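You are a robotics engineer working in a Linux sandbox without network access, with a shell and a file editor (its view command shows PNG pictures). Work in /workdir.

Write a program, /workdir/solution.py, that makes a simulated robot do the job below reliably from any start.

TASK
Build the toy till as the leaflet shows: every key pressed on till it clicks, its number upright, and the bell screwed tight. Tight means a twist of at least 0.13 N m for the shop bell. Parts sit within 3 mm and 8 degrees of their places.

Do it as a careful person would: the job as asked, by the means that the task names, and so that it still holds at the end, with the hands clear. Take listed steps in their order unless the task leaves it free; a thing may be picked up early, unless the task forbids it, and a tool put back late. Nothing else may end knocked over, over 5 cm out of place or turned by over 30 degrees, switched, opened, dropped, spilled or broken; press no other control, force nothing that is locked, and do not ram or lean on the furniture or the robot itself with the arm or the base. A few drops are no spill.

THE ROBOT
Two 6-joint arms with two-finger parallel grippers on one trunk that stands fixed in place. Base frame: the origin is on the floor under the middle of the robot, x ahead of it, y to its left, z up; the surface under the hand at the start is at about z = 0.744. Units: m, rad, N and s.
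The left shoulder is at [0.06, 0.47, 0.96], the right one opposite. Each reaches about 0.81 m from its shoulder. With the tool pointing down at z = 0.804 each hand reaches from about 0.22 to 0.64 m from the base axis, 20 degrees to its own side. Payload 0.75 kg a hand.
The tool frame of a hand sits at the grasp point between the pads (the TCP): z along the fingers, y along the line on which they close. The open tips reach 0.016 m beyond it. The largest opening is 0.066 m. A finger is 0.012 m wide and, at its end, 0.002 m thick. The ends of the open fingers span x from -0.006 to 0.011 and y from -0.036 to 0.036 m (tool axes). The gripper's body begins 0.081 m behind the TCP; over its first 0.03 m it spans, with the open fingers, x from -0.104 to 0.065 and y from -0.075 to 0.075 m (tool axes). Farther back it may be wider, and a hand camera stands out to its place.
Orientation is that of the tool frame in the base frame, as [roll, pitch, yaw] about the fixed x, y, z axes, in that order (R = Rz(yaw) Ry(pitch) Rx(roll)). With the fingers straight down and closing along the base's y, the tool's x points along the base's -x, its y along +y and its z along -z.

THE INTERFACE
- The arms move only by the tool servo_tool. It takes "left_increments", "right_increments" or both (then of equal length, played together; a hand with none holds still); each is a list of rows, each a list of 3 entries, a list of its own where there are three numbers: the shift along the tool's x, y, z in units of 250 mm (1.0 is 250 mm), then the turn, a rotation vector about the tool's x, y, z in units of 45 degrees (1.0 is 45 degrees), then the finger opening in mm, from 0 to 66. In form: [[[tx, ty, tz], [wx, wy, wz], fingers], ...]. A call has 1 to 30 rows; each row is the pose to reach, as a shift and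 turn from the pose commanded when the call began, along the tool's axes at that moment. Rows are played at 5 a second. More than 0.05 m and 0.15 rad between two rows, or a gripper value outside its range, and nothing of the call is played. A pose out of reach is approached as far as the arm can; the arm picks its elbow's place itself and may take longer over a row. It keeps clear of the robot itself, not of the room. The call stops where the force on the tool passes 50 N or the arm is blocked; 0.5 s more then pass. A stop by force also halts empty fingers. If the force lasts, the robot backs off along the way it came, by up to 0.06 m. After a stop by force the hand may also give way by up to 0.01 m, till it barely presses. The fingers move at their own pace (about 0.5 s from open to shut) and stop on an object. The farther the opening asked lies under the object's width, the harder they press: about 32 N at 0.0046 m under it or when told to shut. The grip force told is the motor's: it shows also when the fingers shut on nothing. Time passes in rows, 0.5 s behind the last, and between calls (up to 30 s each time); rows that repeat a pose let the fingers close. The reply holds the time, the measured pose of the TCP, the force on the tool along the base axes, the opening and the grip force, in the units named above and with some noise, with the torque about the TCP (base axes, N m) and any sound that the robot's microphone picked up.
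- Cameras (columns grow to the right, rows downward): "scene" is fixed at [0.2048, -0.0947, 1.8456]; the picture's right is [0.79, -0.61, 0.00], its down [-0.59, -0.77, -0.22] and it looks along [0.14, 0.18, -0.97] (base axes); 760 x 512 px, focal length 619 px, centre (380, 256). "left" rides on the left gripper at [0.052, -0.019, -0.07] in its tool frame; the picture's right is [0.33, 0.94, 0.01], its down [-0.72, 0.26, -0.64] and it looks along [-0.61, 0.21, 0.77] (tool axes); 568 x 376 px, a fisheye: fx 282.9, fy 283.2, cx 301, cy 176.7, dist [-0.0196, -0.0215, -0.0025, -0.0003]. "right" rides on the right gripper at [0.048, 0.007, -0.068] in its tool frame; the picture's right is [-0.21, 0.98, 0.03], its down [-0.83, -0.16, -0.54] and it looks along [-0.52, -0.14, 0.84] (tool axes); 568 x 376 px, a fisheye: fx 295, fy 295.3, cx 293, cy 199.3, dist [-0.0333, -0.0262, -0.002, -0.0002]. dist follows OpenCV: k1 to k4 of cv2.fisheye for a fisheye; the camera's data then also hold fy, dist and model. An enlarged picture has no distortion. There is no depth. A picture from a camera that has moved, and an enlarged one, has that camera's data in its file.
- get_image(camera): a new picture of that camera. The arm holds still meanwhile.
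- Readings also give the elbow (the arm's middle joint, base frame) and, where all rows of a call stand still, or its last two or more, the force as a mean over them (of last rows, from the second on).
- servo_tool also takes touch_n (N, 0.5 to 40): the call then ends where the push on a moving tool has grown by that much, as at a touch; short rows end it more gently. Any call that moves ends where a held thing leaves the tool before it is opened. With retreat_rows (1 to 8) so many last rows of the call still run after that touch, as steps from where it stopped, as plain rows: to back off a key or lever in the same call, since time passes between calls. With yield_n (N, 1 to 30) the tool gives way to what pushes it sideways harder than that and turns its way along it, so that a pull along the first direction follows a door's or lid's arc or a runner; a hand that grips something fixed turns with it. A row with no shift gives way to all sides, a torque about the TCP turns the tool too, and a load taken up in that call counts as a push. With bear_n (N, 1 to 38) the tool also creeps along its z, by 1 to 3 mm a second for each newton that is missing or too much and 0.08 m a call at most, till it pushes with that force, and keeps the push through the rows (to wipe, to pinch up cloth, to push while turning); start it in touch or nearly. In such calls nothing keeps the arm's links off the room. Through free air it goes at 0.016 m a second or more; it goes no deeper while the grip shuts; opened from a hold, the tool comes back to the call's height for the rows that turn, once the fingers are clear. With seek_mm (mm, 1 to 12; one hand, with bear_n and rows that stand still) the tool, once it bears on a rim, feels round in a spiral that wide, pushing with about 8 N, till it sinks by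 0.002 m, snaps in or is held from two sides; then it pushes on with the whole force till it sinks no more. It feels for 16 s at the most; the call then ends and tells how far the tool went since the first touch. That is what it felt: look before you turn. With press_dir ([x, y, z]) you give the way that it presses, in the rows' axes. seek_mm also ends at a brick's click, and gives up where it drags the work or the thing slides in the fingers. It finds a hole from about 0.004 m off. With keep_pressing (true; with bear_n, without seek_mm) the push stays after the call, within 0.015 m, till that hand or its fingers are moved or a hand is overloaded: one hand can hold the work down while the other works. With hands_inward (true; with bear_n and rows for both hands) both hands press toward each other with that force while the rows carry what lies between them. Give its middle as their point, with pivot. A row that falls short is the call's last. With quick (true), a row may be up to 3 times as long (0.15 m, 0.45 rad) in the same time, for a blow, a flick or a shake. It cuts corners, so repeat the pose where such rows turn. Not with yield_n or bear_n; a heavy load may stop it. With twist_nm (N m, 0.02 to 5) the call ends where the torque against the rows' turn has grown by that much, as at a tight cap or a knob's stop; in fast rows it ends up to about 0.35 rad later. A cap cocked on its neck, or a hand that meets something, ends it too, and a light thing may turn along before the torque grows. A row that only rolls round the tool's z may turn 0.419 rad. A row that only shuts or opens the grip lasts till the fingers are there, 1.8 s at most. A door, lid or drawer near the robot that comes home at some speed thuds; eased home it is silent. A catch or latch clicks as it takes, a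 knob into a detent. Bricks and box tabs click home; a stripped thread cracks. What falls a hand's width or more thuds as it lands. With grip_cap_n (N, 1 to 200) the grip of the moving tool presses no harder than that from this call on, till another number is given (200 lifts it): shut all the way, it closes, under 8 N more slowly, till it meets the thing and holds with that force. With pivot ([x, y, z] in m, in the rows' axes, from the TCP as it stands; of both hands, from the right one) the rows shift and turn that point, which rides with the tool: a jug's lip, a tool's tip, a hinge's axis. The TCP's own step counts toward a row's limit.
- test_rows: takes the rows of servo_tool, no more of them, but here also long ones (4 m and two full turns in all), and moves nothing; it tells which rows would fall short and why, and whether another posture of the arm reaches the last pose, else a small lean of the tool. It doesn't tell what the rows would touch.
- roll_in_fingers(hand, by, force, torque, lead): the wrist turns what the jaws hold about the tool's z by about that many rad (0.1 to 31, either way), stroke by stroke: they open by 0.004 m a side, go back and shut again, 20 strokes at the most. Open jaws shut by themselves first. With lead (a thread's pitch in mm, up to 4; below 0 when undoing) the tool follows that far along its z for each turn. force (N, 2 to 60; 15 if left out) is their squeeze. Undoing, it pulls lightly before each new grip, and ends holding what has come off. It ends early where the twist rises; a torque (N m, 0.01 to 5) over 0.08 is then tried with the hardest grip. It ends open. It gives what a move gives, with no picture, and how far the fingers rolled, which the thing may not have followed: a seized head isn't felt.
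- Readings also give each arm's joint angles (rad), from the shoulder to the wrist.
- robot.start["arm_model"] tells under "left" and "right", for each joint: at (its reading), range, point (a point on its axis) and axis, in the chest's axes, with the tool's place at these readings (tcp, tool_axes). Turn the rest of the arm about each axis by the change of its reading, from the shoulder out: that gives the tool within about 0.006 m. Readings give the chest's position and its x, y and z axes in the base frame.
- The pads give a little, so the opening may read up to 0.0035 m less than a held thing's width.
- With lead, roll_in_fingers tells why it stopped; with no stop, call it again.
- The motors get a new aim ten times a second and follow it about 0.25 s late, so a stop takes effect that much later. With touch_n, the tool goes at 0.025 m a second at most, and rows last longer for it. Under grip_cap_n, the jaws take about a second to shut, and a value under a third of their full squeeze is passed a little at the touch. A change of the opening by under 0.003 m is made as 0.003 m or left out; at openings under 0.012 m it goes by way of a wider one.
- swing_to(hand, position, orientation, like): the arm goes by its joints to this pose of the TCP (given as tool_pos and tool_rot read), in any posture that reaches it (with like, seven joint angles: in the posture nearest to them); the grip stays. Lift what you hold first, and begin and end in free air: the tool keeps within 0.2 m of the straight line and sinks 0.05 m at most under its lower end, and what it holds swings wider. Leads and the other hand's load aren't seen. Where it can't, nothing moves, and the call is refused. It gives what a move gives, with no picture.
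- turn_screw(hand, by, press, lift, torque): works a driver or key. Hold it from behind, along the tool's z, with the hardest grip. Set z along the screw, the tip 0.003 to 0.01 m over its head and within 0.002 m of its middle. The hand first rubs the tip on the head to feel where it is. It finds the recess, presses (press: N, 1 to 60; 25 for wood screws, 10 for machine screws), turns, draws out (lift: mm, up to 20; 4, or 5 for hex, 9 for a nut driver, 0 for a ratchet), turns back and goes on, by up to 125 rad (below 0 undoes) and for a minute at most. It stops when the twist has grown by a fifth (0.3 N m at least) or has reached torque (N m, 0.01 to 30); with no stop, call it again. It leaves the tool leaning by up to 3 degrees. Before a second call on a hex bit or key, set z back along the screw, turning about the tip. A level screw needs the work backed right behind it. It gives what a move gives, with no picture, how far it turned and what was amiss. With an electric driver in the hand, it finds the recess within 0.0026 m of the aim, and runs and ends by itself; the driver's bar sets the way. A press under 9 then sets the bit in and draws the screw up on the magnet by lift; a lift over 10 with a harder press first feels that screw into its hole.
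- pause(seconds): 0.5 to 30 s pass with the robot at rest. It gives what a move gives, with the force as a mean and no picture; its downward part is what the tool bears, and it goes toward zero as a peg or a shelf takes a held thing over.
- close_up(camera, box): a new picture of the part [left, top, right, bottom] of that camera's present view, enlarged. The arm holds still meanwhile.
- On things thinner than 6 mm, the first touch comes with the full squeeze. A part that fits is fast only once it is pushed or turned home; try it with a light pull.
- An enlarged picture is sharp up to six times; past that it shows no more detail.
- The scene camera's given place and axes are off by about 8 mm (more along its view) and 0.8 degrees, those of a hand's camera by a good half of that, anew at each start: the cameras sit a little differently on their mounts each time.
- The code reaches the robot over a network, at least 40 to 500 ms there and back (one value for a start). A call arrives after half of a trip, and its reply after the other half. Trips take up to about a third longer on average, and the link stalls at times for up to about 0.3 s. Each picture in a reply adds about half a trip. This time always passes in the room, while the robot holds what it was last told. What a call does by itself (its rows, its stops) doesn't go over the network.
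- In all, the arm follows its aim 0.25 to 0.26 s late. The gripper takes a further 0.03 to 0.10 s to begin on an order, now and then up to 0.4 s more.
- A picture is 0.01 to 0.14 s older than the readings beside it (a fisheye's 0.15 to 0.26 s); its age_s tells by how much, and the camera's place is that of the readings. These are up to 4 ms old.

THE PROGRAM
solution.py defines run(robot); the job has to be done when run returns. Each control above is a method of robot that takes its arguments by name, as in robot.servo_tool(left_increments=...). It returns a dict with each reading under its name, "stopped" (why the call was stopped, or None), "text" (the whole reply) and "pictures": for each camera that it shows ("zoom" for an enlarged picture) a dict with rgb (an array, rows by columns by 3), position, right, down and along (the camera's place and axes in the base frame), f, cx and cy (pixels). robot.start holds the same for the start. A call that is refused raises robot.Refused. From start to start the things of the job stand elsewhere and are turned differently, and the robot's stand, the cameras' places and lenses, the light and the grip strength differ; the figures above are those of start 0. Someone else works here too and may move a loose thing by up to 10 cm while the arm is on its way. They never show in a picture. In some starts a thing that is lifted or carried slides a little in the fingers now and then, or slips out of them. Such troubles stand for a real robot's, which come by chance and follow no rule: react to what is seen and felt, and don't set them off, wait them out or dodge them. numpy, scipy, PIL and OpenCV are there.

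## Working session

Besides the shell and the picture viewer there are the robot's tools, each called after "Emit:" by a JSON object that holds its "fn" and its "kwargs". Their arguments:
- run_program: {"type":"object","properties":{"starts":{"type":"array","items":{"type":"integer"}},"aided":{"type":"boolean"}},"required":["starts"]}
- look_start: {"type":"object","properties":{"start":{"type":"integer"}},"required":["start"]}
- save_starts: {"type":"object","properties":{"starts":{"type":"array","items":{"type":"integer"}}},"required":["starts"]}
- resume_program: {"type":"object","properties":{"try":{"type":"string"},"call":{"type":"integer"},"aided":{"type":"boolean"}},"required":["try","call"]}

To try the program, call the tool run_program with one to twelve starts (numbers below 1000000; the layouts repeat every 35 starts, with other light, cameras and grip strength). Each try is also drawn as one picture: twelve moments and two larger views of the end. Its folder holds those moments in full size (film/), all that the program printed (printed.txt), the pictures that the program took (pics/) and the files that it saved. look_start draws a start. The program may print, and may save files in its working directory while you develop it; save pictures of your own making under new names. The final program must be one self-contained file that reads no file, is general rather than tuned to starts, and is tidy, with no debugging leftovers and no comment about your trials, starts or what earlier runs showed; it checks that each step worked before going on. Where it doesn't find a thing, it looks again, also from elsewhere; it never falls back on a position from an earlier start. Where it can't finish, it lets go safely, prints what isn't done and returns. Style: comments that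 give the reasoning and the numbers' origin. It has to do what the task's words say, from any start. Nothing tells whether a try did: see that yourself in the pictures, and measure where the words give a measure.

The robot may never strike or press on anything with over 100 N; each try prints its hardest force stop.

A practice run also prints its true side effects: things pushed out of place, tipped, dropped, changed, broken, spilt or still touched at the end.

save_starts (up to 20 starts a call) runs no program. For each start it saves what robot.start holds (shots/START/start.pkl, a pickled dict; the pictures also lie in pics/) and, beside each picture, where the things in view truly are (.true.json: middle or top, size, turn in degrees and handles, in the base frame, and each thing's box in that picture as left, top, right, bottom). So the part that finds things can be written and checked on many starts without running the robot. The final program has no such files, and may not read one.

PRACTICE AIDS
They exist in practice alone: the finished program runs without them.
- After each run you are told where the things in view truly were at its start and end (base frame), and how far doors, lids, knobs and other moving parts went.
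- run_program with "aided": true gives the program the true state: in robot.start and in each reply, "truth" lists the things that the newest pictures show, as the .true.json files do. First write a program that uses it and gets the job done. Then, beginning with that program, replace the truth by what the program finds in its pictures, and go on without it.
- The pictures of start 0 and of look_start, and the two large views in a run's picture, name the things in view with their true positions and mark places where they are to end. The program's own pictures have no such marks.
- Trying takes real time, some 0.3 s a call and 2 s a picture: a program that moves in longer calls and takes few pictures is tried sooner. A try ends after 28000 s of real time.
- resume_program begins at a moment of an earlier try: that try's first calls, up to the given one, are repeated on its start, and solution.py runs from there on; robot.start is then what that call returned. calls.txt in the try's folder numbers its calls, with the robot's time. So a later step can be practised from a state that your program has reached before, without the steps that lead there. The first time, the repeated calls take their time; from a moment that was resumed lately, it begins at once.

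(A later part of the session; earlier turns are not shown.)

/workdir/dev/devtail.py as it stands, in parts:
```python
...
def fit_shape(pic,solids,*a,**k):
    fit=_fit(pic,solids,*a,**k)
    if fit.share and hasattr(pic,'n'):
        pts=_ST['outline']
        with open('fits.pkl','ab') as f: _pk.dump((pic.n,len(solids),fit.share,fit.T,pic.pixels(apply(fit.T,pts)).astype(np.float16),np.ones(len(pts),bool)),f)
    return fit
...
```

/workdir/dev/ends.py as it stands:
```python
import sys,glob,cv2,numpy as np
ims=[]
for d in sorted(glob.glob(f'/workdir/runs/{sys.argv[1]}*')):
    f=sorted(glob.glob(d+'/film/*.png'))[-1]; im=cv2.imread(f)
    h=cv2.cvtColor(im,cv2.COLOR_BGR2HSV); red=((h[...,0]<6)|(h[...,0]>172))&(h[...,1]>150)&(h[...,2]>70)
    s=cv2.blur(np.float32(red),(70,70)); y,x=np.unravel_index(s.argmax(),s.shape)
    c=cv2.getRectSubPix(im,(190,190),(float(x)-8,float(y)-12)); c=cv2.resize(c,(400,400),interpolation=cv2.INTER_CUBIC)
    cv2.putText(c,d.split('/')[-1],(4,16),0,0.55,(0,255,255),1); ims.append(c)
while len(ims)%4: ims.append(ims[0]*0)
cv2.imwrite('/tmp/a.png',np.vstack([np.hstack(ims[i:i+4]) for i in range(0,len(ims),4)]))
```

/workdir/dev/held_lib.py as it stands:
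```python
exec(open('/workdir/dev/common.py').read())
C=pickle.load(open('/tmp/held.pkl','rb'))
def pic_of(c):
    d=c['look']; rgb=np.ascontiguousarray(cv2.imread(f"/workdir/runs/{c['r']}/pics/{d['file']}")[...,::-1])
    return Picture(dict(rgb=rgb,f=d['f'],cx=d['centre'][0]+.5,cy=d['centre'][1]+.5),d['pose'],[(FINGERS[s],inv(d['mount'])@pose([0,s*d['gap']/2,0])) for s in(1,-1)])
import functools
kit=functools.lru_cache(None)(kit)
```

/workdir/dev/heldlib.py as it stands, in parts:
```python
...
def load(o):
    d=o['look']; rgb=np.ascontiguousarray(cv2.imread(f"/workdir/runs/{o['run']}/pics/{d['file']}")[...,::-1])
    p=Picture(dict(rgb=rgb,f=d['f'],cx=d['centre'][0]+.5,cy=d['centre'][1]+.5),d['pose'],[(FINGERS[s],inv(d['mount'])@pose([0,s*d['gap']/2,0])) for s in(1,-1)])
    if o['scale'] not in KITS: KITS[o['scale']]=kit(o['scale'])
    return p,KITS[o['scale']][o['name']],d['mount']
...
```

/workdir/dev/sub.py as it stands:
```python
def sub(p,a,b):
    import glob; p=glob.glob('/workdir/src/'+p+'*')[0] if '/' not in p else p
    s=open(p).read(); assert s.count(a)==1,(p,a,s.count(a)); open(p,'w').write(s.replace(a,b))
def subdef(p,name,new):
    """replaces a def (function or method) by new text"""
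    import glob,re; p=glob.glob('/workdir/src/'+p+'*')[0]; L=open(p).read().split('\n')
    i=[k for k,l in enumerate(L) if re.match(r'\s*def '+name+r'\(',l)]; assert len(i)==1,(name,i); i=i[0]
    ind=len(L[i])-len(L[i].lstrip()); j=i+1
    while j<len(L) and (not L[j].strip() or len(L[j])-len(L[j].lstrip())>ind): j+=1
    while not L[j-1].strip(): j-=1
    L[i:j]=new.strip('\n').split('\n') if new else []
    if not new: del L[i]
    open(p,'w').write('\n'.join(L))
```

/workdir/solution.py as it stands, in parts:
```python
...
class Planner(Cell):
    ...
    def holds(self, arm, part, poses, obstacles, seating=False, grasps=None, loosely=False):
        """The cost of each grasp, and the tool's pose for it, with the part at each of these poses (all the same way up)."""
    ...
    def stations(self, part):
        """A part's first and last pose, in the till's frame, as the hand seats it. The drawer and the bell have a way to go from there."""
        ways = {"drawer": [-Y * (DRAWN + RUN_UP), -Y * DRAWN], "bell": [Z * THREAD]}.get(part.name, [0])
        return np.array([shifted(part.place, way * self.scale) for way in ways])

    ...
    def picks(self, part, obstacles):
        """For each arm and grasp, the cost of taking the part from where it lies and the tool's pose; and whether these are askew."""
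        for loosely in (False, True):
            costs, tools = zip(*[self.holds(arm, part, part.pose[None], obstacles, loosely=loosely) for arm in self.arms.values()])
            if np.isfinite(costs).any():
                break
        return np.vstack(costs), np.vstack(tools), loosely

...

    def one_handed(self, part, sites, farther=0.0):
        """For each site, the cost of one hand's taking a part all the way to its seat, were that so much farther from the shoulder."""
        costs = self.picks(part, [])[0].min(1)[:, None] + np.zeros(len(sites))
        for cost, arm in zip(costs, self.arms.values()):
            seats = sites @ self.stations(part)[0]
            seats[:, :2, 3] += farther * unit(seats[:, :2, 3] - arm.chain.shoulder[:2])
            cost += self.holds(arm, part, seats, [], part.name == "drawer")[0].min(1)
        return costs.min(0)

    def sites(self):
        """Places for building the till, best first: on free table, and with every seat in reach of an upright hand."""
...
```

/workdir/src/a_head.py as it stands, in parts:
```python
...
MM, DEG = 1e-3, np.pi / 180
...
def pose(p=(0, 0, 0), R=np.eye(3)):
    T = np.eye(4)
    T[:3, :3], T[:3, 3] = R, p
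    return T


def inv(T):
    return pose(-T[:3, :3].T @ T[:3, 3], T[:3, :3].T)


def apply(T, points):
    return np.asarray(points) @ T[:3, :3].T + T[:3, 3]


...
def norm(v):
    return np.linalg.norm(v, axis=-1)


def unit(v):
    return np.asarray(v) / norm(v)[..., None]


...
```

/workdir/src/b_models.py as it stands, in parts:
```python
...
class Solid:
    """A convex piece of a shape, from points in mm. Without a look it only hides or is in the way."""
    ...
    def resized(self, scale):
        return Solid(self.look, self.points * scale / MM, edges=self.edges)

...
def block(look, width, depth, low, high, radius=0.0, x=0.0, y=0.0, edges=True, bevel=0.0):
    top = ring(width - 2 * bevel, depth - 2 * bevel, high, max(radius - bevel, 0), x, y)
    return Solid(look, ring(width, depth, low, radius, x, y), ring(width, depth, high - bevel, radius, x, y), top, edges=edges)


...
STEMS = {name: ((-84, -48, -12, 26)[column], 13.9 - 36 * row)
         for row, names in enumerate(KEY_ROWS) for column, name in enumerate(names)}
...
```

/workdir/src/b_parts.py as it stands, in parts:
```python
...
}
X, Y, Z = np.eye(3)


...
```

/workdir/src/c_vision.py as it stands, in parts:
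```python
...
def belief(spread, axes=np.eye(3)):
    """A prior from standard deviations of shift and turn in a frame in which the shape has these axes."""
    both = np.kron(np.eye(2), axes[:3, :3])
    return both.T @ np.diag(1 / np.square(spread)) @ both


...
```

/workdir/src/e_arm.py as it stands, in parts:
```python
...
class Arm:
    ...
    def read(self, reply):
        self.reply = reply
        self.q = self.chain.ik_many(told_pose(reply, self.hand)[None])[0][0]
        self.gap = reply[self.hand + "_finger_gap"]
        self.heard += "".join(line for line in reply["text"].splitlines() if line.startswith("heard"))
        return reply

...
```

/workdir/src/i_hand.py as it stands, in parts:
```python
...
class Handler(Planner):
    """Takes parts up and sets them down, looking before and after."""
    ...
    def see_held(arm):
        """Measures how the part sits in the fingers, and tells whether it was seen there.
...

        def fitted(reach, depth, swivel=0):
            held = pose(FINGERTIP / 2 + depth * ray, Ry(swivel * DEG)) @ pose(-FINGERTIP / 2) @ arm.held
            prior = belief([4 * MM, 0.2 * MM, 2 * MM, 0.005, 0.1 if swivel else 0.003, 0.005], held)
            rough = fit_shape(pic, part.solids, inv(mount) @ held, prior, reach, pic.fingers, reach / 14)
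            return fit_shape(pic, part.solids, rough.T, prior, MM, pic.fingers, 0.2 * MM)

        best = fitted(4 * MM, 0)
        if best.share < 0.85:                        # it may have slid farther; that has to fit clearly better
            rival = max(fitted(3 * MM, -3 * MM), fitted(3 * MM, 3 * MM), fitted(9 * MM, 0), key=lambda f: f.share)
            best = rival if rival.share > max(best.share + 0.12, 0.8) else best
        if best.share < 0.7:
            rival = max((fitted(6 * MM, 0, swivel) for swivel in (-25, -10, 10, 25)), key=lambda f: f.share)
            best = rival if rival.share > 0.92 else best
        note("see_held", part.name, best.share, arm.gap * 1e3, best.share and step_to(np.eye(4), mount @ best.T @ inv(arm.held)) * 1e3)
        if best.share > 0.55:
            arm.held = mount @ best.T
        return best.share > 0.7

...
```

```bash
cd /workdir; cat > dev/held_eval.py <<'E'
exec(open('/workdir/dev/held_lib.py').read())
K=[c for c in C if c['name'] in STEMS][int(sys.argv[1])::2]; out=[]
for c in K:
    pic=pic_of(c); part=kit(c['scale'])[c['name']]; mount=c['look']['mount']; H=c['prior']
    ray=unit((apply(H,part.middle)-mount[:3,3])*[1,0,1])
    cap=[block(part.colour,20.85,56.85 if part.name=='total' else 20.85,3.7,7.5,2.85,bevel=1).resized(c['scale'])]
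    def fitted(sol,reach,depth):
        held=pose(depth*ray)@H
        prior=belief([4*MM,.2*MM,2*MM,.005,.003,.005],held)
        rough=fit_shape(pic,sol,inv(mount)@held,prior,reach,pic.fingers,reach/14)
        f=fit_shape(pic,sol,rough.T,prior,MM,pic.fingers,.2*MM)
        return f.share,f.T
    fs=[fitted(part.solids,4*MM,0),fitted(cap,4*MM,0),fitted(part.solids,1.5*MM,0)]
    if fs[0][0]<.95 or norm((mount@fs[0][1]-H)[:3,3])>2*MM: fs+=[fitted(part.solids,3*MM,-3*MM),fitted(part.solids,3*MM,3*MM),fitted(part.solids,9*MM,0),fitted(cap,1.5*MM,0)]
    out.append((c['r'],c['n'],fs))
pickle.dump(out,open(f'/tmp/he{sys.argv[1]}.pkl','wb'))
E
ls /tmp/held.pkl && (OMP_NUM_THREADS=1 python3 dev/held_eval.py 0 & OMP_NUM_THREADS=1 python3 dev/held_eval.py 1; wait)
cat > /tmp/t.py <<'E'
exec(open('/workdir/dev/held_lib.py').read())
R={(r,n):fs for k in (0,1) for r,n,fs in pickle.load(open(f'/tmp/he{k}.pkl','rb'))}
d=[]
for c in C:
    fs=R.get((c['r'],c['n']))
    if not fs: continue
    m=c['look']['mount']; sh=lambda T:(m@T-c['prior'])[[0,2],3]*1e3
    old=(c['res']-c['prior'])[[0,2],3]*1e3
    if fs[0][0]>.97 and fs[1][0]>.9: d.append(sh(fs[1][1])-sh(fs[0][1]))
    if norm(old)>3 or c['share']<.7:
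        down=-(c['look']['pose']@inv(m))[2,[0,2]]
        print(c['r'][:4]+c['r'][9:],c['n'],c['name'],'F' if c['first'] else '-','%.2f'%down[0],'old',c['share'],old,'|',*['%.2f%s'%(s,sh(T)) for s,T in fs[:3]])
print(len(d),np.mean(d,0),np.std(d,0))
E
OMP_NUM_THREADS=1 python3 /tmp/t.py | sed 's/\[ */[/g; s/  */ /g'
```

```text
/tmp/held.pkl
047_141 197 total F -0.01 old 1.0 [-1.7 2.6] | 1.00[-1.7 2.5] 0.92[0.4 0.7] 1.00[-1.7 2.5]
047_147 607 6 - -0.25 old 0.87 [-2. 4.9] | 0.87[-2. 4.9] 0.99[-0.7 3.1] 0.85[-1.9 4.6]
047_167 298 7 F -0.25 old 0.8 [-2.1 4.1] | 0.80[-2.1 4.1] 0.82[0.3 0.7] 0.80[-1.8 3.6]
047_167 302 7 - -0.26 old 0.97 [2.6 -2.9] | 0.97[2.6 -2.9] 0.97[2.6 -3.6] 0.99[2.7 -3.3]
047_168 619 7 - -0.39 old 0.85 [2.5 -2.8] | 0.85[2.5 -2.8] 0.86[0.6 -0.9] 0.99[0. -0.3]
047_168 630 7 - -0.37 old 1.0 [-2.6 2.8] | 1.00[-2.6 2.8] 0.97[-2.1 2.2] 0.99[-2.6 2.8]
048_1050 594 5 - 0.13 old 0.78 [1.6 -3.5] | 0.78[1.6 -3.5] 0.81[2.2 -4.1] 0.77[1.6 -3.5]
048_2067 782 total F 0.49 old 0.95 [-2. 2.8] | 0.95[-2. 2.8] 0.90[-1.7 2.5] 0.95[-1.9 2.6]
048_3084 677 7 F 0.70 old 0.94 [-0.4 3.3] | 0.94[-0.4 3.3] 0.82[2.5 -0.8] 0.96[-0.4 3.3]
048_3084 937 total F 0.13 old 1.0 [-1.6 3. ] | 1.00[-1.6 3. ] 0.90[2.6 -0.1] 1.00[-1.5 3. ]
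048_3084 941 total - 0.13 old 0.92 [0.3 3.3] | 0.92[0.3 3.3] 0.99[0.8 2.7] 0.92[0.3 3.3]
048_5136 226 total F 0.01 old 0.95 [2.6 2.5] | 0.95[2.6 2.5] 0.56[2.6 2.5] 0.95[2.6 2.5]
048_6151 291 0 F -0.38 old 0.94 [-3.1 3.5] | 0.95[-3.1 3.5] 0.96[-1.5 1.6] 0.94[-2.8 3.1]
048_8186 619 4 - -0.38 old 0.93 [-1.1 -2.8] | 0.62[-0.7 0.7] 0.83[-0.4 0.4] 0.61[-0.7 0.7]
048_8186 629 4 - -0.75 old 0.73 [-1.3 4.5] | 0.73[-1.3 4.5] 0.95[-0.1 0.5] 0.65[0.6 -1.4]
048_8186 691 4 - -0.73 old 0.67 [-1.8 2.4] | 0.67[-1.8 2.4] 0.93[1.5 -4.2] 0.65[-2. 2.7]
048_8186 693 4 - -0.73 old 0.67 [-0.1 0.2] | 0.67[-0.1 0.3] 0.95[3.3 -6.6] 0.68[-0.2 0.3]
048_8186 696 4 - -0.73 old 0.67 [2.3 -3.4] | 0.67[2.3 -3.4] 0.64[-1.4 0.4] 0.64[0.2 1. ]
048_8186 769 6 - -0.26 old 0.6 [0.4 0.1] | 0.59[0.5 0.1] 0.80[0.1 0.5] 0.60[0.4 0.2]
048_8186 883 total F -0.66 old 0.17 [0.1 4. ] | 0.17[0.1 4. ] 0.17[0.1 4. ] 0.17[0.1 3.9]
048_8186 887 total - -0.66 old 0.2 [0.1 4.2] | 0.20[0.1 4.2] 0.20[0.1 4.2] 0.19[0.4 3.2]
054_226 676 9 - -0.40 old 0.71 [-4.8 5.3] | 0.71[-4.8 5.3] 0.97[-0.7 0.8] 0.75[-4.5 4.9]
054_241 239 9 - -0.00 old 0.68 [-0.3 0.5] | 0.68[-0.3 0.5] 0.58[2.2 -2.2] 0.68[-0.3 0.5]
054_241 256 1 - -0.37 old 0.96 [-2.1 2.4] | 0.95[-2.1 2.4] 0.95[-1.1 1.5] 0.95[-2.1 2.4]
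054_241 272 total F -0.69 old 0.71 [-2.7 2.8] | 0.71[-2.7 2.8] 0.71[-2.7 2.8] 0.71[-2.7 2.9]
054_242 700 1 F -0.70 old 0.89 [-2.1 4.8] | 0.93[-1.9 4.2] 0.92[0.6 0.6] 0.78[-1.6 3.4]
056_228 323 9 F 0.25 old 0.94 [-1. 3.9] | 0.94[-1. 3.9] 0.90[-1. 3.9] 0.94[-1. 3.9]
056_228 347 3 - -0.00 old 0.99 [-0.2 3. ] | 0.99[-0.2 3. ] 0.99[0.5 2.3] 0.99[-0.2 3. ]
056_231 184 4 F -0.01 old 1.0 [-2.6 2.7] | 1.00[-2.6 2.7] 0.72[-0.9 0.6] 1.00[-2.6 2.7]
056_231 199 total F 0.00 old 0.96 [-2.2 3.1] | 0.96[-2.2 3.1] 0.91[1.6 0.1] 0.95[-2.1 3. ]
056_231 633 8 F -0.38 old 0.94 [-2. 3.1] | 0.94[-1.9 3.1] 0.95[-1.1 2.2] 0.94[-1.9 3.1]
056_231 680 4 F 0.26 old 0.96 [-2.1 3.9] | 0.96[-2.1 3.9] 0.82[-1.6 3.2] 0.96[-2.1 3.9]
056_231 705 5 F 0.26 old 0.99 [-0.9 3.1] | 0.99[-0.9 3.1] 0.86[-0.1 2.2] 0.99[-0.9 3.1]
056_231 783 2 F 0.50 old 0.96 [-1.3 3.5] | 0.96[-1.3 3.5] 0.96[-0.8 3. ] 0.97[-1.3 3.5]
056_231 866 total F 0.13 old 1.0 [-0.9 5.1] | 1.00[-0.9 5.1] 0.78[4.1 1.7] 1.00[-0.9 5.1]
057_237 282 7 F -0.26 old 0.79 [-2.5 3.9] | 0.79[-2.5 3.9] 1.00[0.2 -0. ] 0.48[-1.5 2.4]
057_237 285 7 - -0.27 old 0.96 [2.5 -2.9] | 0.84[-0.3 0.3] 0.99[2.6 -4. ] 0.81[-0.3 0.3]
057_237 714 2 - -0.71 old 0.81 [-2.7 7.2] | 0.81[-2.7 7.2] 0.96[-0.1 -0.1] 0.90[-0.6 1.1]
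057_238 293 2 F -0.13 old 0.88 [-7. 9.4] | 0.87[-7. 9.4] 1.00[0.2 0.2] 0.88[0.4 -0.1]
057_238 295 2 - -0.14 old 1.0 [7. -8.5] | 0.65[-0.9 1.8] 0.92[1.3 -1.2] 0.63[-0.9 1.8]
057_255 564 8 F -0.70 old 0.2 [4.5 -3.3] | 0.17[4.1 -2.9] 0.18[4.1 -3.3] 0.16[2. -2.8]
057_255 567 8 - -0.70 old 0.18 [2.4 -0.3] | 0.19[2.4 -0.3] 0.21[4.4 -4.1] 0.15[-0.4 3.4]
057_255 588 8 - -0.26 old 0.81 [-5.3 8.3] | 0.81[-5.3 8.3] 1.00[-1.1 2.4] 0.82[-5.1 8. ]
057_255 913 total - 0.14 old 0.95 [0.2 3.4] | 0.95[0.2 3.4] 0.99[1. 2.5] 0.96[0.2 3.4]
057_263 255 9 F 0.24 old 0.93 [-1.6 4.4] | 0.93[-1.6 4.4] 0.93[-1.8 4.7] 0.94[-1.6 4.4]
057_263 711 5 F 0.25 old 0.97 [-1.6 3.7] | 0.97[-1.6 3.7] 0.94[-1.7 3.8] 0.97[-1.6 3.7]
057_266 731 8 F 0.39 old 1.0 [-1. 3.6] | 1.00[-1. 3.6] 0.83[-0.8 3.4] 1.00[-1. 3.6]
057_266 804 5 F 0.25 old 1.0 [-1.1 3.1] | 1.00[-1.1 3.1] 0.90[-1. 3.] 1.00[-1.1 3.1]
057_266 872 2 F 0.50 old 1.0 [-2.3 2.5] | 1.00[-2.3 2.5] 0.99[-0.6 0.5] 1.00[-2.3 2.5]
486 [0.2 -0.2] [1.2 1.4]
```

```bash
cd /workdir; cat > /tmp/t.py <<'E'
exec(open('/workdir/dev/held_lib.py').read())
for i,c in enumerate(C):
    if c['name'] in STEMS or c['name']=='drawer': continue
    f=lambda c:(c['res']-c['prior'])[[0,2],3]*1e3
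    if norm(f(c))>4 or c['share']<.75: print(c['r'][:4]+c['r'][9:],c['n'],c['name'],'F' if c['first'] else '-',c['share'],f(c),'next',*((C[i+1]['share'],f(C[i+1])) if i+1<len(C) and not C[i+1]['first'] else ()))
E
OMP_NUM_THREADS=1 python3 /tmp/t.py | sed 's/\[ */[/g; s/  */ /g'
```

```text
047_139 837 roll - 0.99 [0. 4.2] next
048_2067 926 display F 0.65 [0.7 0.1] next 0.72 [0. -0.]
048_2067 931 display - 0.72 [0. -0.] next
048_4100 293 display F 0.74 [-0.7 -0.1] next 0.75 [0. 0.3]
048_4100 903 gold F 0.51 [11.7 2.6] next 1.0 [-0.5 1. ]
048_4100 973 display F 0.72 [-0.9 0.2] next 0.75 [0.1 -0.2]
048_8186 1045 display F 0.74 [-0.1 0.6] next 0.85 [0.1 -0.1]
057_238 899 gold F 0.64 [14.1 1. ] next 1.0 [-14.4 0.1]
057_238 903 gold - 1.0 [-14.4 0.1] next
057_255 1068 display - 0.96 [2.9 10.3] next
057_263 1005 display F 0.74 [-1.5 -2. ] next 0.79 [0. 0.]
```

```bash
cd /workdir; python3 - <<'E'
exec(open('dev/sub.py').read())
sub('i_hand','''        def fitted(reach, depth, swivel=0):
''','''        def fitted(reach, depth, swivel=0, solids=part.solids):
''')
sub('i_hand','''            rough = fit_shape(pic, part.solids, inv(mount) @ held, prior, reach, pic.fingers, reach / 14)
            return fit_shape(pic, part.solids, rough.T, prior, MM, pic.fingers, 0.2 * MM)

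        best = fitted(4 * MM, 0)
''','''            rough = fit_shape(pic, solids, inv(mount) @ held, prior, reach, pic.fingers, reach / 14)
            return fit_shape(pic, solids, rough.T, prior, MM, pic.fingers, 0.2 * MM)

        best = fitted(4 * MM, 0)
        if best.share < 0.9 and part.name in STEMS:  # a side that mirrors the ground has no lower edge; the cap's groove still shows
            cap = Solid(part.colour, np.maximum(part.points / MM, [-np.inf, -np.inf, GROOVE * part.scale]))
            rival = fitted(4 * MM, 0, solids=[cap])
            best = rival if rival.share > best.share + 0.05 else best
''')
sub('i_hand','''        if best.share > 0.55:
''','''        if best.share > np.interp(norm((mount @ best.T - arm.held)[:3, 3]), [2 * MM, 12 * MM], [0.55, 0.85]):     # a long slide needs good proof
''')
sub('b_parts','''X, Y, Z = np.eye(3)
''','''GROOVE = 3.7                                         # mm over a key's middle, where its cap begins
X, Y, Z = np.eye(3)
''')
E
cat > /tmp/t.py <<'E'
exec(open('/workdir/dev/held_lib.py').read())
class A: pass
for c in C[int(sys.argv[1])::2]:
    if c['share']>=.9: continue
    a=A(); a.part=kit(c['scale'])[c['name']]; a.chain=A(); a.chain.mount=c['look']['mount']; a.holding=True; a.held=c['prior']; a.tool=np.eye(4); a.gap=0
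    a.look=lambda p:pic_of(c); note=lambda *x:globals().update(N=x)
    Handler.see_held(a); f=lambda T:(T-c['prior'])[[0,2],3]*1e3
    if norm(f(a.held)-f(c['res']))>1.5: print(c['r'][:4]+c['r'][9:],c['n'],c['name'],'F' if c['first'] else '-',c['share'],f(c['res']),'->','%.2f'%N[2],f(a.held))
E
(OMP_NUM_THREADS=1 python3 /tmp/t.py 0 > /tmp/p0.txt & OMP_NUM_THREADS=1 python3 /tmp/t.py 1 > /tmp/p1.txt; wait); sort /tmp/p0.txt /tmp/p1.txt | sed 's/\[ */[/g; s/  */ /g'
```

```text
047_147 607 6 - 0.87 [-2. 4.9] -> 0.99 [-0.7 3.1]
047_147 616 6 - 0.85 [0.1 -0.3] -> 0.99 [1.4 -2. ]
047_147 627 6 - 0.87 [-0. 0.1] -> 0.97 [1.2 -1.6]
047_147 636 6 - 0.85 [0.1 -0.1] -> 0.99 [1.2 -1.7]
048_3084 366 drawer F 0.39 [-0.6 3.3] -> 0.35 [0. 0.]
048_3084 367 drawer - 0.38 [-0.6 3.3] -> 0.36 [0. 0.]
048_3084 369 drawer - 0.4 [-0.5 3.7] -> 0.39 [0. 0.]
048_3084 371 drawer - 0.36 [-0.7 3.1] -> 0.35 [0. 0.]
048_4100 903 gold F 0.51 [11.7 2.6] -> 0.54 [0. 0.]
048_8186 629 4 - 0.73 [-1.3 4.5] -> 0.95 [-0.1 0.5]
048_8186 638 4 - 0.71 [-0.3 0.5] -> 0.93 [1.1 -3.7]
048_8186 648 4 - 0.73 [-0.3 0.4] -> 0.94 [1.4 -4.4]
048_8186 654 4 - 0.76 [0.2 -0.4] -> 0.96 [1.8 -4.9]
048_8186 663 4 - 0.78 [0. -0.1] -> 0.94 [1.6 -4.3]
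048_8186 671 4 - 0.73 [-0.3 0.4] -> 0.92 [1.5 -4.3]
048_8186 681 4 - 0.74 [0.2 -0.5] -> 0.91 [2.5 -5.6]
048_8186 691 4 - 0.67 [-1.8 2.4] -> 0.93 [1.5 -4.2]
048_8186 693 4 - 0.67 [-0.1 0.2] -> 0.95 [3.3 -6.6]
048_8186 696 4 - 0.67 [2.3 -3.4] -> 0.95 [4.1 -6.6]
048_8186 714 4 F 0.77 [-0.4 0.9] -> 0.84 [0.7 -0.5]
048_8186 883 total F 0.17 [0.1 4. ] -> 0.17 [0. 0.]
048_8186 887 total - 0.2 [0.1 4.2] -> 0.20 [0. 0.]
054_226 676 9 - 0.71 [-4.8 5.3] -> 0.97 [-0.7 0.8]
054_242 703 1 - 0.84 [-0.4 0.7] -> 0.98 [0.3 -2.3]
054_258 693 2 F 0.86 [0.6 -1.3] -> 0.95 [-4. 3.9]
056_228 471 drawer - 0.28 [-1.8 -0.4] -> 0.31 [0. 0.]
056_228 474 drawer - 0.28 [-1.8 -0.5] -> 0.31 [0. 0.]
057_237 282 7 F 0.79 [-2.5 3.9] -> 1.00 [0.2 -0. ]
057_237 714 2 - 0.81 [-2.7 7.2] -> 0.96 [-0.1 -0.1]
057_238 249 total - 0.79 [-0. 0.1] -> 0.87 [2.6 -2.2]
057_238 293 2 F 0.88 [-7. 9.4] -> 1.00 [0.2 0.2]
057_238 899 gold F 0.64 [14.1 1. ] -> 0.70 [0. 0.]
057_255 564 8 F 0.2 [4.5 -3.3] -> 0.17 [0. 0.]
057_255 567 8 - 0.18 [2.4 -0.3] -> 0.19 [0. 0.]
057_255 588 8 - 0.81 [-5.3 8.3] -> 1.00 [-1.1 2.4]
057_255 599 8 - 0.82 [-0. 0.] -> 0.99 [4.2 -6. ]
057_263 691 5 F 0.78 [-0.5 2.9] -> 0.89 [0.3 0.7]
057_263 694 5 - 0.88 [0.1 -0.5] -> 0.96 [0.8 -2.3]
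```

```bash
cd /workdir; grep -n "GROOVE" src/*.py | cut -c1-120; python3 - <<'E'
exec(open('dev/sub.py').read())
sub('i_hand','''        if best.share < 0.9 and part.name in STEMS:  # a side that mirrors the ground has no lower edge; the cap's groove still shows
''','''        # Where a key's side mirrors the ground, its groove passes for its lower edge and it seems too far off. Its cap alone then fits.
        if best.share < 0.9 and part.name in STEMS:
''')
sub('i_hand','''            best = rival if rival.share > best.share + 0.05 else best
''','''            best = rival if rival.share > best.share + 0.05 and rival.T[2, 3] < best.T[2, 3] + MM else best
''')
E
sed -n '/def see_held/,/return best.share/p' src/i_hand.py; python3 dev/final.py; cp solution.py old/final_058.py; wc -l solution.py; grep -n "note(\|checkpoint\|_tb\|open(" solution.py | head
```

```text
src/b_parts.py:17:GROOVE = 3.7                                         # mm over a key's middle, where its cap begins
src/i_hand.py:88:            cap = Solid(part.colour, np.maximum(part.points / MM, [-np.inf, -np.inf, GROOVE * part.scal
    def see_held(arm):
        """Measures how the part sits in the fingers, and tells whether it was seen there.

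        It is taken to slide, and to swivel only if nothing else fits: given that freedom, an outline settles on a bevel's inner edges.
        """
        part, mount = arm.part, arm.chain.mount
        if not arm.holding:
            raise Trouble(f"the {part} has slipped out of the fingers")
        if part.name == "bell":                      # it mirrors the fingers, and shows no outline between them
            return False
        pic = arm.look(apply(arm.tool @ arm.held, part.middle + (part.points - part.middle) * (1 + 0.012 / part.radius)))
        ray = unit((apply(arm.held, part.middle) - mount[:3, 3]) * [1, 0, 1])

        def fitted(reach, depth, swivel=0, solids=part.solids):
            held = pose(FINGERTIP / 2 + depth * ray, Ry(swivel * DEG)) @ pose(-FINGERTIP / 2) @ arm.held
            prior = belief([4 * MM, 0.2 * MM, 2 * MM, 0.005, 0.1 if swivel else 0.003, 0.005], held)
            rough = fit_shape(pic, solids, inv(mount) @ held, prior, reach, pic.fingers, reach / 14)
            return fit_shape(pic, solids, rough.T, prior, MM, pic.fingers, 0.2 * MM)

        best = fitted(4 * MM, 0)
        # Where a key's side mirrors the ground, its groove passes for its lower edge and it seems too far off. Its cap alone then fits.
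        if best.share < 0.9 and part.name in STEMS:
            cap = Solid(part.colour, np.maximum(part.points / MM, [-np.inf, -np.inf, GROOVE * part.scale]))
            rival = fitted(4 * MM, 0, solids=[cap])
            best = rival if rival.share > best.share + 0.05 and rival.T[2, 3] < best.T[2, 3] + MM else best
        if best.share < 0.85:                        # it may have slid farther; that has to fit clearly better
            rival = max(fitted(3 * MM, -3 * MM), fitted(3 * MM, 3 * MM), fitted(9 * MM, 0), key=lambda f: f.share)
            best = rival if rival.share > max(best.share + 0.12, 0.8) else best
        if best.share < 0.7:
            rival = max((fitted(6 * MM, 0, swivel) for swivel in (-25, -10, 10, 25)), key=lambda f: f.share)
            best = rival if rival.share > 0.92 else best
        note("see_held", part.name, best.share, arm.gap * 1e3, best.share and step_to(np.eye(4), mount @ best.T @ inv(arm.held)) * 1e3)
        if best.share > np.interp(norm((mount @ best.T - arm.held)[:3, 3]), [2 * MM, 12 * MM], [0.55, 0.85]):     # a long slide needs good proof
            arm.held = mount @ best.T
        return best.share > 0.7
unused in one_handed {'cost'}
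2416 lines; longest 146
2415 solution.py
```

```bash
cd /workdir; python3 - <<'E'
exec(open('dev/sub.py').read())
subdef('h_plan','one_handed','''
    def one_handed(self, part, sites, farther=0.0):
        """For each site, the cost of one hand's taking a part all the way to its seat, were that so much farther from the shoulder."""
        costs = []
        for arm, pick in zip(self.arms.values(), self.picks(part, [])[0].min(1)):
            seats = sites @ self.stations(part)[0]
            seats[:, :2, 3] += farther * unit(seats[:, :2, 3] - arm.chain.shoulder[:2])
            costs.append(pick + self.holds(arm, part, seats, [], part.name == "drawer")[0].min(1))
        return np.min(costs, 0)
''')
E
python3 dev/final.py; cp solution.py old/final_058.py
```

```text
2416 lines; longest 146
```

Emit:
{"fn": "run_program", "kwargs": {"starts": [235,236,244,290,301,298,302,303]}}

```text
start 235: the program ran to its end; ended at 1451 s after 1040 calls; force stops 0; side effects: none; picture: runs/058_start235/film.png
truly, at the start (base frame, m): till body middle [0.537, 0.009, 0.782], turned -74.0 degrees; cash insert middle [0.537, 0.338, 0.758], turned -166.0 degrees; display post middle [0.338, -0.198, 0.775], turned -105.0 degrees; price display middle [0.606, -0.437, 0.761], turned -19.0 degrees; paper roll middle [0.541, -0.348, 0.757], turned -80.0 degrees; gold play coin middle [0.402, -0.287, 0.762], turned 105.0 degrees; silver play coin middle [0.428, -0.385, 0.76], turned 105.0 degrees; brown play coin middle [0.415, -0.337, 0.758], turned 105.0 degrees; number five key middle [0.298, 0.055, 0.748], turned 36.0 degrees; number seven key middle [0.56, 0.213, 0.748], turned 101.0 degrees; number two key middle [0.302, 0.133, 0.748], turned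 37.0 degrees; number nine key middle [0.373, -0.024, 0.748], turned -113.0 degrees; number one key middle [0.437, 0.147, 0.748], turned -108.0 degrees; number zero key middle [0.326, 0.103, 0.748], turned -149.0 degrees; number eight key middle [0.324, 0.0, 0.748], turned -127.0 degrees; number three key middle [0.36, 0.197, 0.748], turned 28.0 degrees
truly, at the end (base frame, m): till body middle [0.405, 0.0, 0.782], turned -168.0 degrees; cash insert middle [0.397, 0.038, 0.764], turned -167.0 degrees; display post middle [0.469, -0.051, 0.83], turned -167.0 degrees; price display middle [0.469, -0.051, 0.873], turned -167.0 degrees; paper roll middle [0.335, -0.072, 0.815], turned 12.0 degrees; gold play coin middle [0.32, -0.014, 0.812], turned 12.0 degrees; silver play coin middle [0.314, 0.017, 0.81], turned 12.0 degrees; brown play coin middle [0.306, 0.049, 0.807], turned -168.0 degrees; number five key middle [0.45, 0.034, 0.802], turned -168.0 degrees; number seven key middle [0.496, 0.005, 0.802], turned -167.0 degrees; number two key middle [0.441, 0.072, 0.802], turned -168.0 degrees; number nine key middle [0.42, -0.012, 0.802], turned -168.0 degrees; number one key middle [0.479, 0.08, 0.802], turned -167.0 degrees; number zero key middle [0.364, 0.055, 0.802], turned -167.0 degrees; number eight key middle [0.458, -0.003, 0.802], turned -168.0 degrees; number three key middle [0.404, 0.064, 0.802], turned -168.0 degrees
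bell: tightened with 0.28 N m
The till is built.

start 236: the program ran to its end; ended at 1548 s after 1010 calls; force stops 0; side effects: none; picture: runs/058_start236/film.png
truly, at the start (base frame, m): till body middle [0.548, -0.081, 0.769], turned -103.0 degrees; cash insert middle [0.601, 0.227, 0.748], turned -10.0 degrees; display post middle [0.5, -0.471, 0.764], turned -6.0 degrees; price display middle [0.604, -0.412, 0.751], turned -91.0 degrees; paper roll middle [0.408, -0.167, 0.747], turned 42.0 degrees; gold play coin middle [0.414, -0.284, 0.752], turned 99.0 degrees; silver play coin middle [0.428, -0.375, 0.75], turned -78.0 degrees; brown play coin middle [0.421, -0.33, 0.748], turned 99.0 degrees; number five key middle [0.469, 0.47, 0.738], turned 45.0 degrees; number seven key middle [0.496, 0.125, 0.738], turned 74.0 degrees; number two key middle [0.474, 0.271, 0.738], turned -157.0 degrees; number nine key middle [0.295, 0.417, 0.738], turned -93.0 degrees; number one key middle [0.349, 0.031, 0.738], turned 59.0 degrees; number zero key middle [0.426, -0.034, 0.738], turned -17.0 degrees; number eight key middle [0.314, -0.076, 0.738], turned 162.0 degrees; number three key middle [0.462, 0.157, 0.738], turned 114.0 degrees
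truly, at the end (base frame, m): till body middle [0.407, -0.012, 0.769], turned -170.0 degrees; cash insert middle [0.402, 0.023, 0.754], turned -170.0 degrees; display post middle [0.464, -0.061, 0.814], turned 10.0 degrees; price display middle [0.465, -0.061, 0.853], turned -170.0 degrees; paper roll middle [0.342, -0.075, 0.8], turned 10.0 degrees; gold play coin middle [0.33, -0.022, 0.797], turned 10.0 degrees; silver play coin middle [0.323, 0.007, 0.795], turned 11.0 degrees; brown play coin middle [0.319, 0.036, 0.793], turned -170.0 degrees; number five key middle [0.45, 0.018, 0.788], turned -170.0 degrees; number seven key middle [0.491, -0.011, 0.788], turned -170.0 degrees; number two key middle [0.444, 0.053, 0.788], turned -170.0 degrees; number nine key middle [0.421, -0.023, 0.788], turned -170.0 degrees; number one key middle [0.479, 0.059, 0.788], turned -170.0 degrees; number zero key middle [0.372, 0.04, 0.788], turned -170.0 degrees; number eight key middle [0.456, -0.017, 0.788], turned -170.0 degrees; number three key middle [0.409, 0.047, 0.788], turned -169.0 degrees
bell: tightened with 0.20 N m
The till is built.

start 244: the program ran to its end; ended at 1216 s after 903 calls; force stops 0; side effects: none; picture: runs/058_start244/film.png
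truly, at the start (base frame, m): till body middle [0.5, 0.023, 0.777], turned -83.0 degrees; cash insert middle [0.563, 0.293, 0.757], turned -27.0 degrees; display post middle [0.364, -0.015, 0.772], turned 43.0 degrees; price display middle [0.548, -0.277, 0.76], turned 173.0 degrees; paper roll middle [0.286, -0.096, 0.756], turned 134.0 degrees; gold play coin middle [0.351, -0.265, 0.76], turned 98.0 degrees; silver play coin middle [0.339, -0.178, 0.758], turned 98.0 degrees; brown play coin middle [0.345, -0.223, 0.757], turned 94.0 degrees; number five key middle [0.346, 0.274, 0.748], turned 163.0 degrees; number seven key middle [0.325, 0.114, 0.748], turned -9.0 degrees; number two key middle [0.361, 0.493, 0.748], turned -28.0 degrees; number nine key middle [0.433, 0.191, 0.748], turned 59.0 degrees; number one key middle [0.319, 0.192, 0.748], turned 125.0 degrees; number zero key middle [0.425, 0.322, 0.748], turned 16.0 degrees; number eight key middle [0.323, 0.343, 0.748], turned 94.0 degrees; number three key middle [0.479, 0.542, 0.748], turned 11.0 degrees
truly, at the end (base frame, m): till body middle [0.362, 0.011, 0.777], turned -167.0 degrees; cash insert middle [0.355, 0.044, 0.762], turned -167.0 degrees; display post middle [0.418, -0.033, 0.819], turned 13.0 degrees; price display middle [0.418, -0.034, 0.857], turned -167.0 degrees; paper roll middle [0.303, -0.052, 0.806], turned 13.0 degrees; gold play coin middle [0.288, -0.003, 0.803], turned 13.0 degrees; silver play coin middle [0.283, 0.025, 0.801], turned -167.0 degrees; brown play coin middle [0.276, 0.052, 0.8], turned -167.0 degrees; number five key middle [0.401, 0.041, 0.795], turned -167.0 degrees; number seven key middle [0.441, 0.016, 0.795], turned -167.0 degrees; number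 two key middle [0.393, 0.074, 0.795], turned -167.0 degrees; number nine key middle [0.376, 0.001, 0.795], turned -167.0 degrees; number one key middle [0.426, 0.081, 0.795], turned -167.0 degrees; number zero key middle [0.326, 0.058, 0.795], turned -167.0 degrees; number eight key middle [0.408, 0.008, 0.795], turned -167.0 degrees; number three key middle [0.361, 0.066, 0.795], turned -167.0 degrees
bell: tightened with 0.21 N m
The till is built.

start 290: the program ran to its end; ended at 1715 s after 1006 calls; force stops 0; side effects: none; picture: runs/058_start290/film.png
truly, at the start (base frame, m): till body middle [0.503, -0.028, 0.782], turned -98.0 degrees; cash insert middle [0.561, 0.382, 0.759], turned 179.0 degrees; display post middle [0.562, -0.427, 0.775], turned 77.0 degrees; price display middle [0.547, -0.326, 0.762], turned -90.0 degrees; paper roll middle [0.363, -0.199, 0.758], turned 59.0 degrees; gold play coin middle [0.447, -0.408, 0.763], turned 109.0 degrees; silver play coin middle [0.416, -0.317, 0.761], turned 109.0 degrees; brown play coin middle [0.432, -0.363, 0.759], turned 109.0 degrees; number five key middle [0.371, 0.174, 0.749], turned -80.0 degrees; number seven key middle [0.294, 0.268, 0.749], turned 107.0 degrees; number two key middle [0.3, 0.039, 0.749], turned -156.0 degrees; number nine key middle [0.351, -0.01, 0.749], turned -160.0 degrees; number one key middle [0.308, 0.425, 0.749], turned 26.0 degrees; number zero key middle [0.323, 0.138, 0.749], turned 89.0 degrees; number eight key middle [0.658, 0.085, 0.749], turned -166.0 degrees; number three key middle [0.339, -0.083, 0.749], turned -151.0 degrees
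truly, at the end (base frame, m): till body middle [0.393, -0.006, 0.782], turned -168.0 degrees; cash insert middle [0.387, 0.03, 0.765], turned -168.0 degrees; display post middle [0.454, -0.057, 0.828], turned 102.0 degrees; price display middle [0.454, -0.057, 0.869], turned -168.0 degrees; paper roll middle [0.325, -0.076, 0.813], turned 12.0 degrees; gold play coin middle [0.312, -0.019, 0.81], turned 11.0 degrees; silver play coin middle [0.304, 0.011, 0.808], turned -168.0 degrees; brown play coin middle [0.299, 0.041, 0.806], turned 11.0 degrees; number five key middle [0.437, 0.026, 0.801], turned -168.0 degrees; number seven key middle [0.481, -0.003, 0.801], turned -168.0 degrees; number two key middle [0.429, 0.062, 0.801], turned -168.0 degrees; number nine key middle [0.408, -0.018, 0.801], turned -168.0 degrees; number one key middle [0.466, 0.07, 0.801], turned -168.0 degrees; number zero key middle [0.355, 0.047, 0.801], turned -168.0 degrees; number eight key middle [0.444, -0.01, 0.801], turned -168.0 degrees; number three key middle [0.393, 0.055, 0.801], turned -168.0 degrees
bell: tightened with 0.21 N m
The till is built.

start 301: the program ran to its end; ended at 1629 s after 1058 calls; force stops 1, the hardest at 50 N; side effects: none; picture: runs/058_start301/film.png
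truly, at the start (base frame, m): till body middle [0.57, 0.018, 0.773], turned 84.0 degrees; cash insert middle [0.591, 0.424, 0.749], turned 112.0 degrees; display post middle [0.414, -0.369, 0.767], turned 59.0 degrees; price display middle [0.589, -0.311, 0.753], turned 151.0 degrees; paper roll middle [0.345, 0.065, 0.748], turned 79.0 degrees; gold play coin middle [0.395, -0.158, 0.754], turned 99.0 degrees; silver play coin middle [0.412, -0.258, 0.751], turned 99.0 degrees; brown play coin middle [0.404, -0.209, 0.749], turned 99.0 degrees; number five key middle [0.327, 0.228, 0.739], turned 92.0 degrees; number seven key middle [0.439, 0.218, 0.739], turned -109.0 degrees; number two key middle [0.647, 0.184, 0.739], turned -35.0 degrees; number nine key middle [0.33, 0.134, 0.739], turned 104.0 degrees; number one key middle [0.403, 0.054, 0.739], turned 20.0 degrees; number zero key middle [0.415, 0.348, 0.739], turned 91.0 degrees; number eight key middle [0.673, 0.28, 0.739], turned -144.0 degrees; number three key middle [0.477, 0.201, 0.739], turned 154.0 degrees
truly, at the end (base frame, m): till body middle [0.422, -0.005, 0.773], turned -165.0 degrees; cash insert middle [0.413, 0.032, 0.756], turned -165.0 degrees; display post middle [0.488, -0.054, 0.822], turned 105.0 degrees; price display middle [0.488, -0.054, 0.865], turned -165.0 degrees; paper roll middle [0.354, -0.081, 0.807], turned 15.0 degrees; gold play coin middle [0.335, -0.023, 0.803], turned -166.0 degrees; silver play coin middle [0.328, 0.009, 0.801], turned -165.0 degrees; brown play coin middle [0.32, 0.041, 0.799], turned -165.0 degrees; number five key middle [0.466, 0.031, 0.793], turned -165.0 degrees; number seven key middle [0.513, 0.004, 0.793], turned -165.0 degrees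; number two key middle [0.456, 0.069, 0.793], turned -165.0 degrees; number nine key middle [0.438, -0.016, 0.793], turned -165.0 degrees; number one key middle [0.494, 0.079, 0.793], turned -165.0 degrees; number zero key middle [0.379, 0.049, 0.793], turned -165.0 degrees; number eight key middle [0.476, -0.006, 0.793], turned -165.0 degrees; number three key middle [0.418, 0.059, 0.793], turned -165.0 degrees
bell: tightened with 0.22 N m
The till is built.

start 298: the program ran to its end; ended at 1390 s after 983 calls; force stops 0; side effects: none; picture: runs/058_start298/film.png
truly, at the start (base frame, m): till body middle [0.509, -0.029, 0.777], turned -88.0 degrees; cash insert middle [0.438, 0.267, 0.755], turned -94.0 degrees; display post middle [0.427, -0.484, 0.771], turned 149.0 degrees; price display middle [0.693, -0.403, 0.758], turned 133.0 degrees; paper roll middle [0.349, -0.129, 0.754], turned 6.0 degrees; gold play coin middle [0.393, -0.344, 0.759], turned 87.0 degrees; silver play coin middle [0.398, -0.249, 0.757], turned 87.0 degrees; brown play coin middle [0.395, -0.298, 0.755], turned 87.0 degrees; number five key middle [0.673, 0.171, 0.745], turned 48.0 degrees; number seven key middle [0.353, 0.115, 0.745], turned -155.0 degrees; number two key middle [0.264, 0.257, 0.745], turned 157.0 degrees; number nine key middle [0.266, 0.099, 0.745], turned -179.0 degrees; number one key middle [0.233, 0.315, 0.745], turned -167.0 degrees; number zero key middle [0.412, -0.179, 0.745], turned -52.0 degrees; number eight key middle [0.343, -0.043, 0.745], turned 58.0 degrees; number three key middle [0.32, 0.049, 0.745], turned -18.0 degrees
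truly, at the end (base frame, m): till body middle [0.374, -0.051, 0.777], turned -166.0 degrees; cash insert middle [0.366, -0.016, 0.761], turned -165.0 degrees; display post middle [0.436, -0.098, 0.823], turned -166.0 degrees; price display middle [0.436, -0.098, 0.863], turned -165.0 degrees; paper roll middle [0.312, -0.122, 0.808], turned 15.0 degrees; gold play coin middle [0.294, -0.067, 0.805], turned -166.0 degrees; silver play coin middle [0.288, -0.037, 0.803], turned 14.0 degrees; brown play coin middle [0.28, -0.009, 0.801], turned 14.0 degrees; number five key middle [0.416, -0.018, 0.796], turned -166.0 degrees; number seven key middle [0.46, -0.044, 0.796], turned -166.0 degrees; number two key middle [0.407, 0.018, 0.796], turned -165.0 degrees; number nine key middle [0.39, -0.062, 0.796], turned -166.0 degrees; number one key middle [0.442, 0.027, 0.796], turned -166.0 degrees; number zero key middle [0.334, -0.001, 0.796], turned -165.0 degrees; number eight key middle [0.425, -0.053, 0.796], turned -166.0 degrees; number three key middle [0.371, 0.009, 0.796], turned -166.0 degrees
bell: tightened with 0.22 N m
The till is built.

start 302: the program ran to its end; ended at 1372 s after 898 calls; force stops 0; side effects: none; picture: runs/058_start302/film.png
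truly, at the start (base frame, m): till body middle [0.454, -0.077, 0.777], turned -176.0 degrees; cash insert middle [0.513, 0.311, 0.757], turned 10.0 degrees; display post middle [0.205, -0.135, 0.772], turned -154.0 degrees; price display middle [0.451, -0.368, 0.76], turned 86.0 degrees; paper roll middle [0.259, -0.24, 0.756], turned 91.0 degrees; gold play coin middle [0.35, -0.413, 0.76], turned 94.0 degrees; silver play coin middle [0.344, -0.327, 0.759], turned 97.0 degrees; brown play coin middle [0.347, -0.371, 0.757], turned 94.0 degrees; number five key middle [0.262, 0.359, 0.748], turned 174.0 degrees; number seven key middle [0.257, 0.292, 0.748], turned 4.0 degrees; number two key middle [0.301, 0.055, 0.748], turned 64.0 degrees; number nine key middle [0.3, -0.106, 0.748], turned 45.0 degrees; number one key middle [0.28, 0.192, 0.748], turned 130.0 degrees; number zero key middle [0.525, 0.11, 0.748], turned -103.0 degrees; number eight key middle [0.262, -0.03, 0.748], turned 141.0 degrees; number three key middle [0.217, 0.133, 0.748], turned 79.0 degrees
truly, at the end (base frame, m): till body middle [0.35, -0.007, 0.777], turned 180.0 degrees; cash insert middle [0.351, 0.026, 0.762], turned 180.0 degrees; display post middle [0.395, -0.062, 0.819], turned 90.0 degrees; price display middle [0.395, -0.062, 0.856], turned 180.0 degrees; paper roll middle [0.278, -0.055, 0.806], turned -180.0 degrees; gold play coin middle [0.278, -0.003, 0.803], turned 179.0 degrees; silver play coin middle [0.276, 0.024, 0.801], turned -180.0 degrees; brown play coin middle [0.277, 0.053, 0.799], turned 180.0 degrees; number five key middle [0.395, 0.013, 0.795], turned 180.0 degrees; number seven key middle [0.428, -0.02, 0.795], turned 179.0 degrees; number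 two key middle [0.395, 0.047, 0.795], turned 180.0 degrees; number nine key middle [0.361, -0.02, 0.795], turned 179.0 degrees; number one key middle [0.428, 0.047, 0.795], turned 180.0 degrees; number zero key middle [0.326, 0.047, 0.795], turned -179.0 degrees; number eight key middle [0.395, -0.02, 0.795], turned 180.0 degrees; number three key middle [0.362, 0.047, 0.795], turned 180.0 degrees
bell: tightened with 0.21 N m
The till is built.

start 303: the program ran to its end; ended at 1839 s after 1235 calls; force stops 0; side effects: none; picture: runs/058_start303/film.png
truly, at the start (base frame, m): till body middle [0.481, -0.156, 0.784], turned -88.0 degrees; cash insert middle [0.581, 0.194, 0.762], turned 107.0 degrees; display post middle [0.316, -0.305, 0.778], turned 166.0 degrees; price display middle [0.51, -0.588, 0.765], turned -145.0 degrees; paper roll middle [0.271, -0.417, 0.761], turned 155.0 degrees; gold play coin middle [0.369, -0.357, 0.766], turned 84.0 degrees; silver play coin middle [0.36, -0.45, 0.764], turned 84.0 degrees; brown play coin middle [0.364, -0.404, 0.762], turned 84.0 degrees; number five key middle [0.271, 0.162, 0.753], turned 101.0 degrees; number seven key middle [0.32, -0.006, 0.753], turned -88.0 degrees; number two key middle [0.505, 0.327, 0.753], turned -45.0 degrees; number nine key middle [0.294, 0.219, 0.753], turned -148.0 degrees; number one key middle [0.329, -0.123, 0.753], turned 179.0 degrees; number zero key middle [0.339, 0.129, 0.753], turned 8.0 degrees; number eight key middle [0.272, 0.309, 0.753], turned -24.0 degrees; number three key middle [0.397, 0.077, 0.753], turned 144.0 degrees
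truly, at the end (base frame, m): till body middle [0.358, -0.002, 0.784], turned -165.0 degrees; cash insert middle [0.348, 0.032, 0.768], turned -165.0 degrees; display post middle [0.42, -0.047, 0.829], turned -165.0 degrees; price display middle [0.42, -0.047, 0.869], turned -165.0 degrees; paper roll middle [0.297, -0.072, 0.815], turned 15.0 degrees; gold play coin middle [0.28, -0.019, 0.812], turned -165.0 degrees; silver play coin middle [0.272, 0.011, 0.81], turned -165.0 degrees; brown play coin middle [0.265, 0.039, 0.808], turned -166.0 degrees; number five key middle [0.399, 0.032, 0.803], turned -166.0 degrees; number seven key middle [0.443, 0.006, 0.803], turned -165.0 degrees; number two key middle [0.39, 0.066, 0.803], turned -165.0 degrees; number nine key middle [0.373, -0.012, 0.803], turned -166.0 degrees; number one key middle [0.424, 0.075, 0.803], turned -166.0 degrees; number zero key middle [0.318, 0.047, 0.803], turned -165.0 degrees; number eight key middle [0.408, -0.003, 0.803], turned -165.0 degrees; number three key middle [0.355, 0.057, 0.803], turned -165.0 degrees
something lies where the key 6 was to be set down
the drawer doesn't go into the till
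bell: tightened with 0.20 N m
The till is built.
```

```bash
cd /workdir; python3 dev/ends.py 058_; cmp solution.py old/final_058.py && echo same; for s in runs/058_*; do echo -n "$s snaps: "; grep -c snap $s/calls.txt; done
```

```text
same
runs/058_start235 snaps: 0
runs/058_start236 snaps: 0
runs/058_start244 snaps: 0
runs/058_start290 snaps: 0
runs/058_start298 snaps: 0
runs/058_start301 snaps: 0
runs/058_start302 snaps: 0
runs/058_start303 snaps: 0
```

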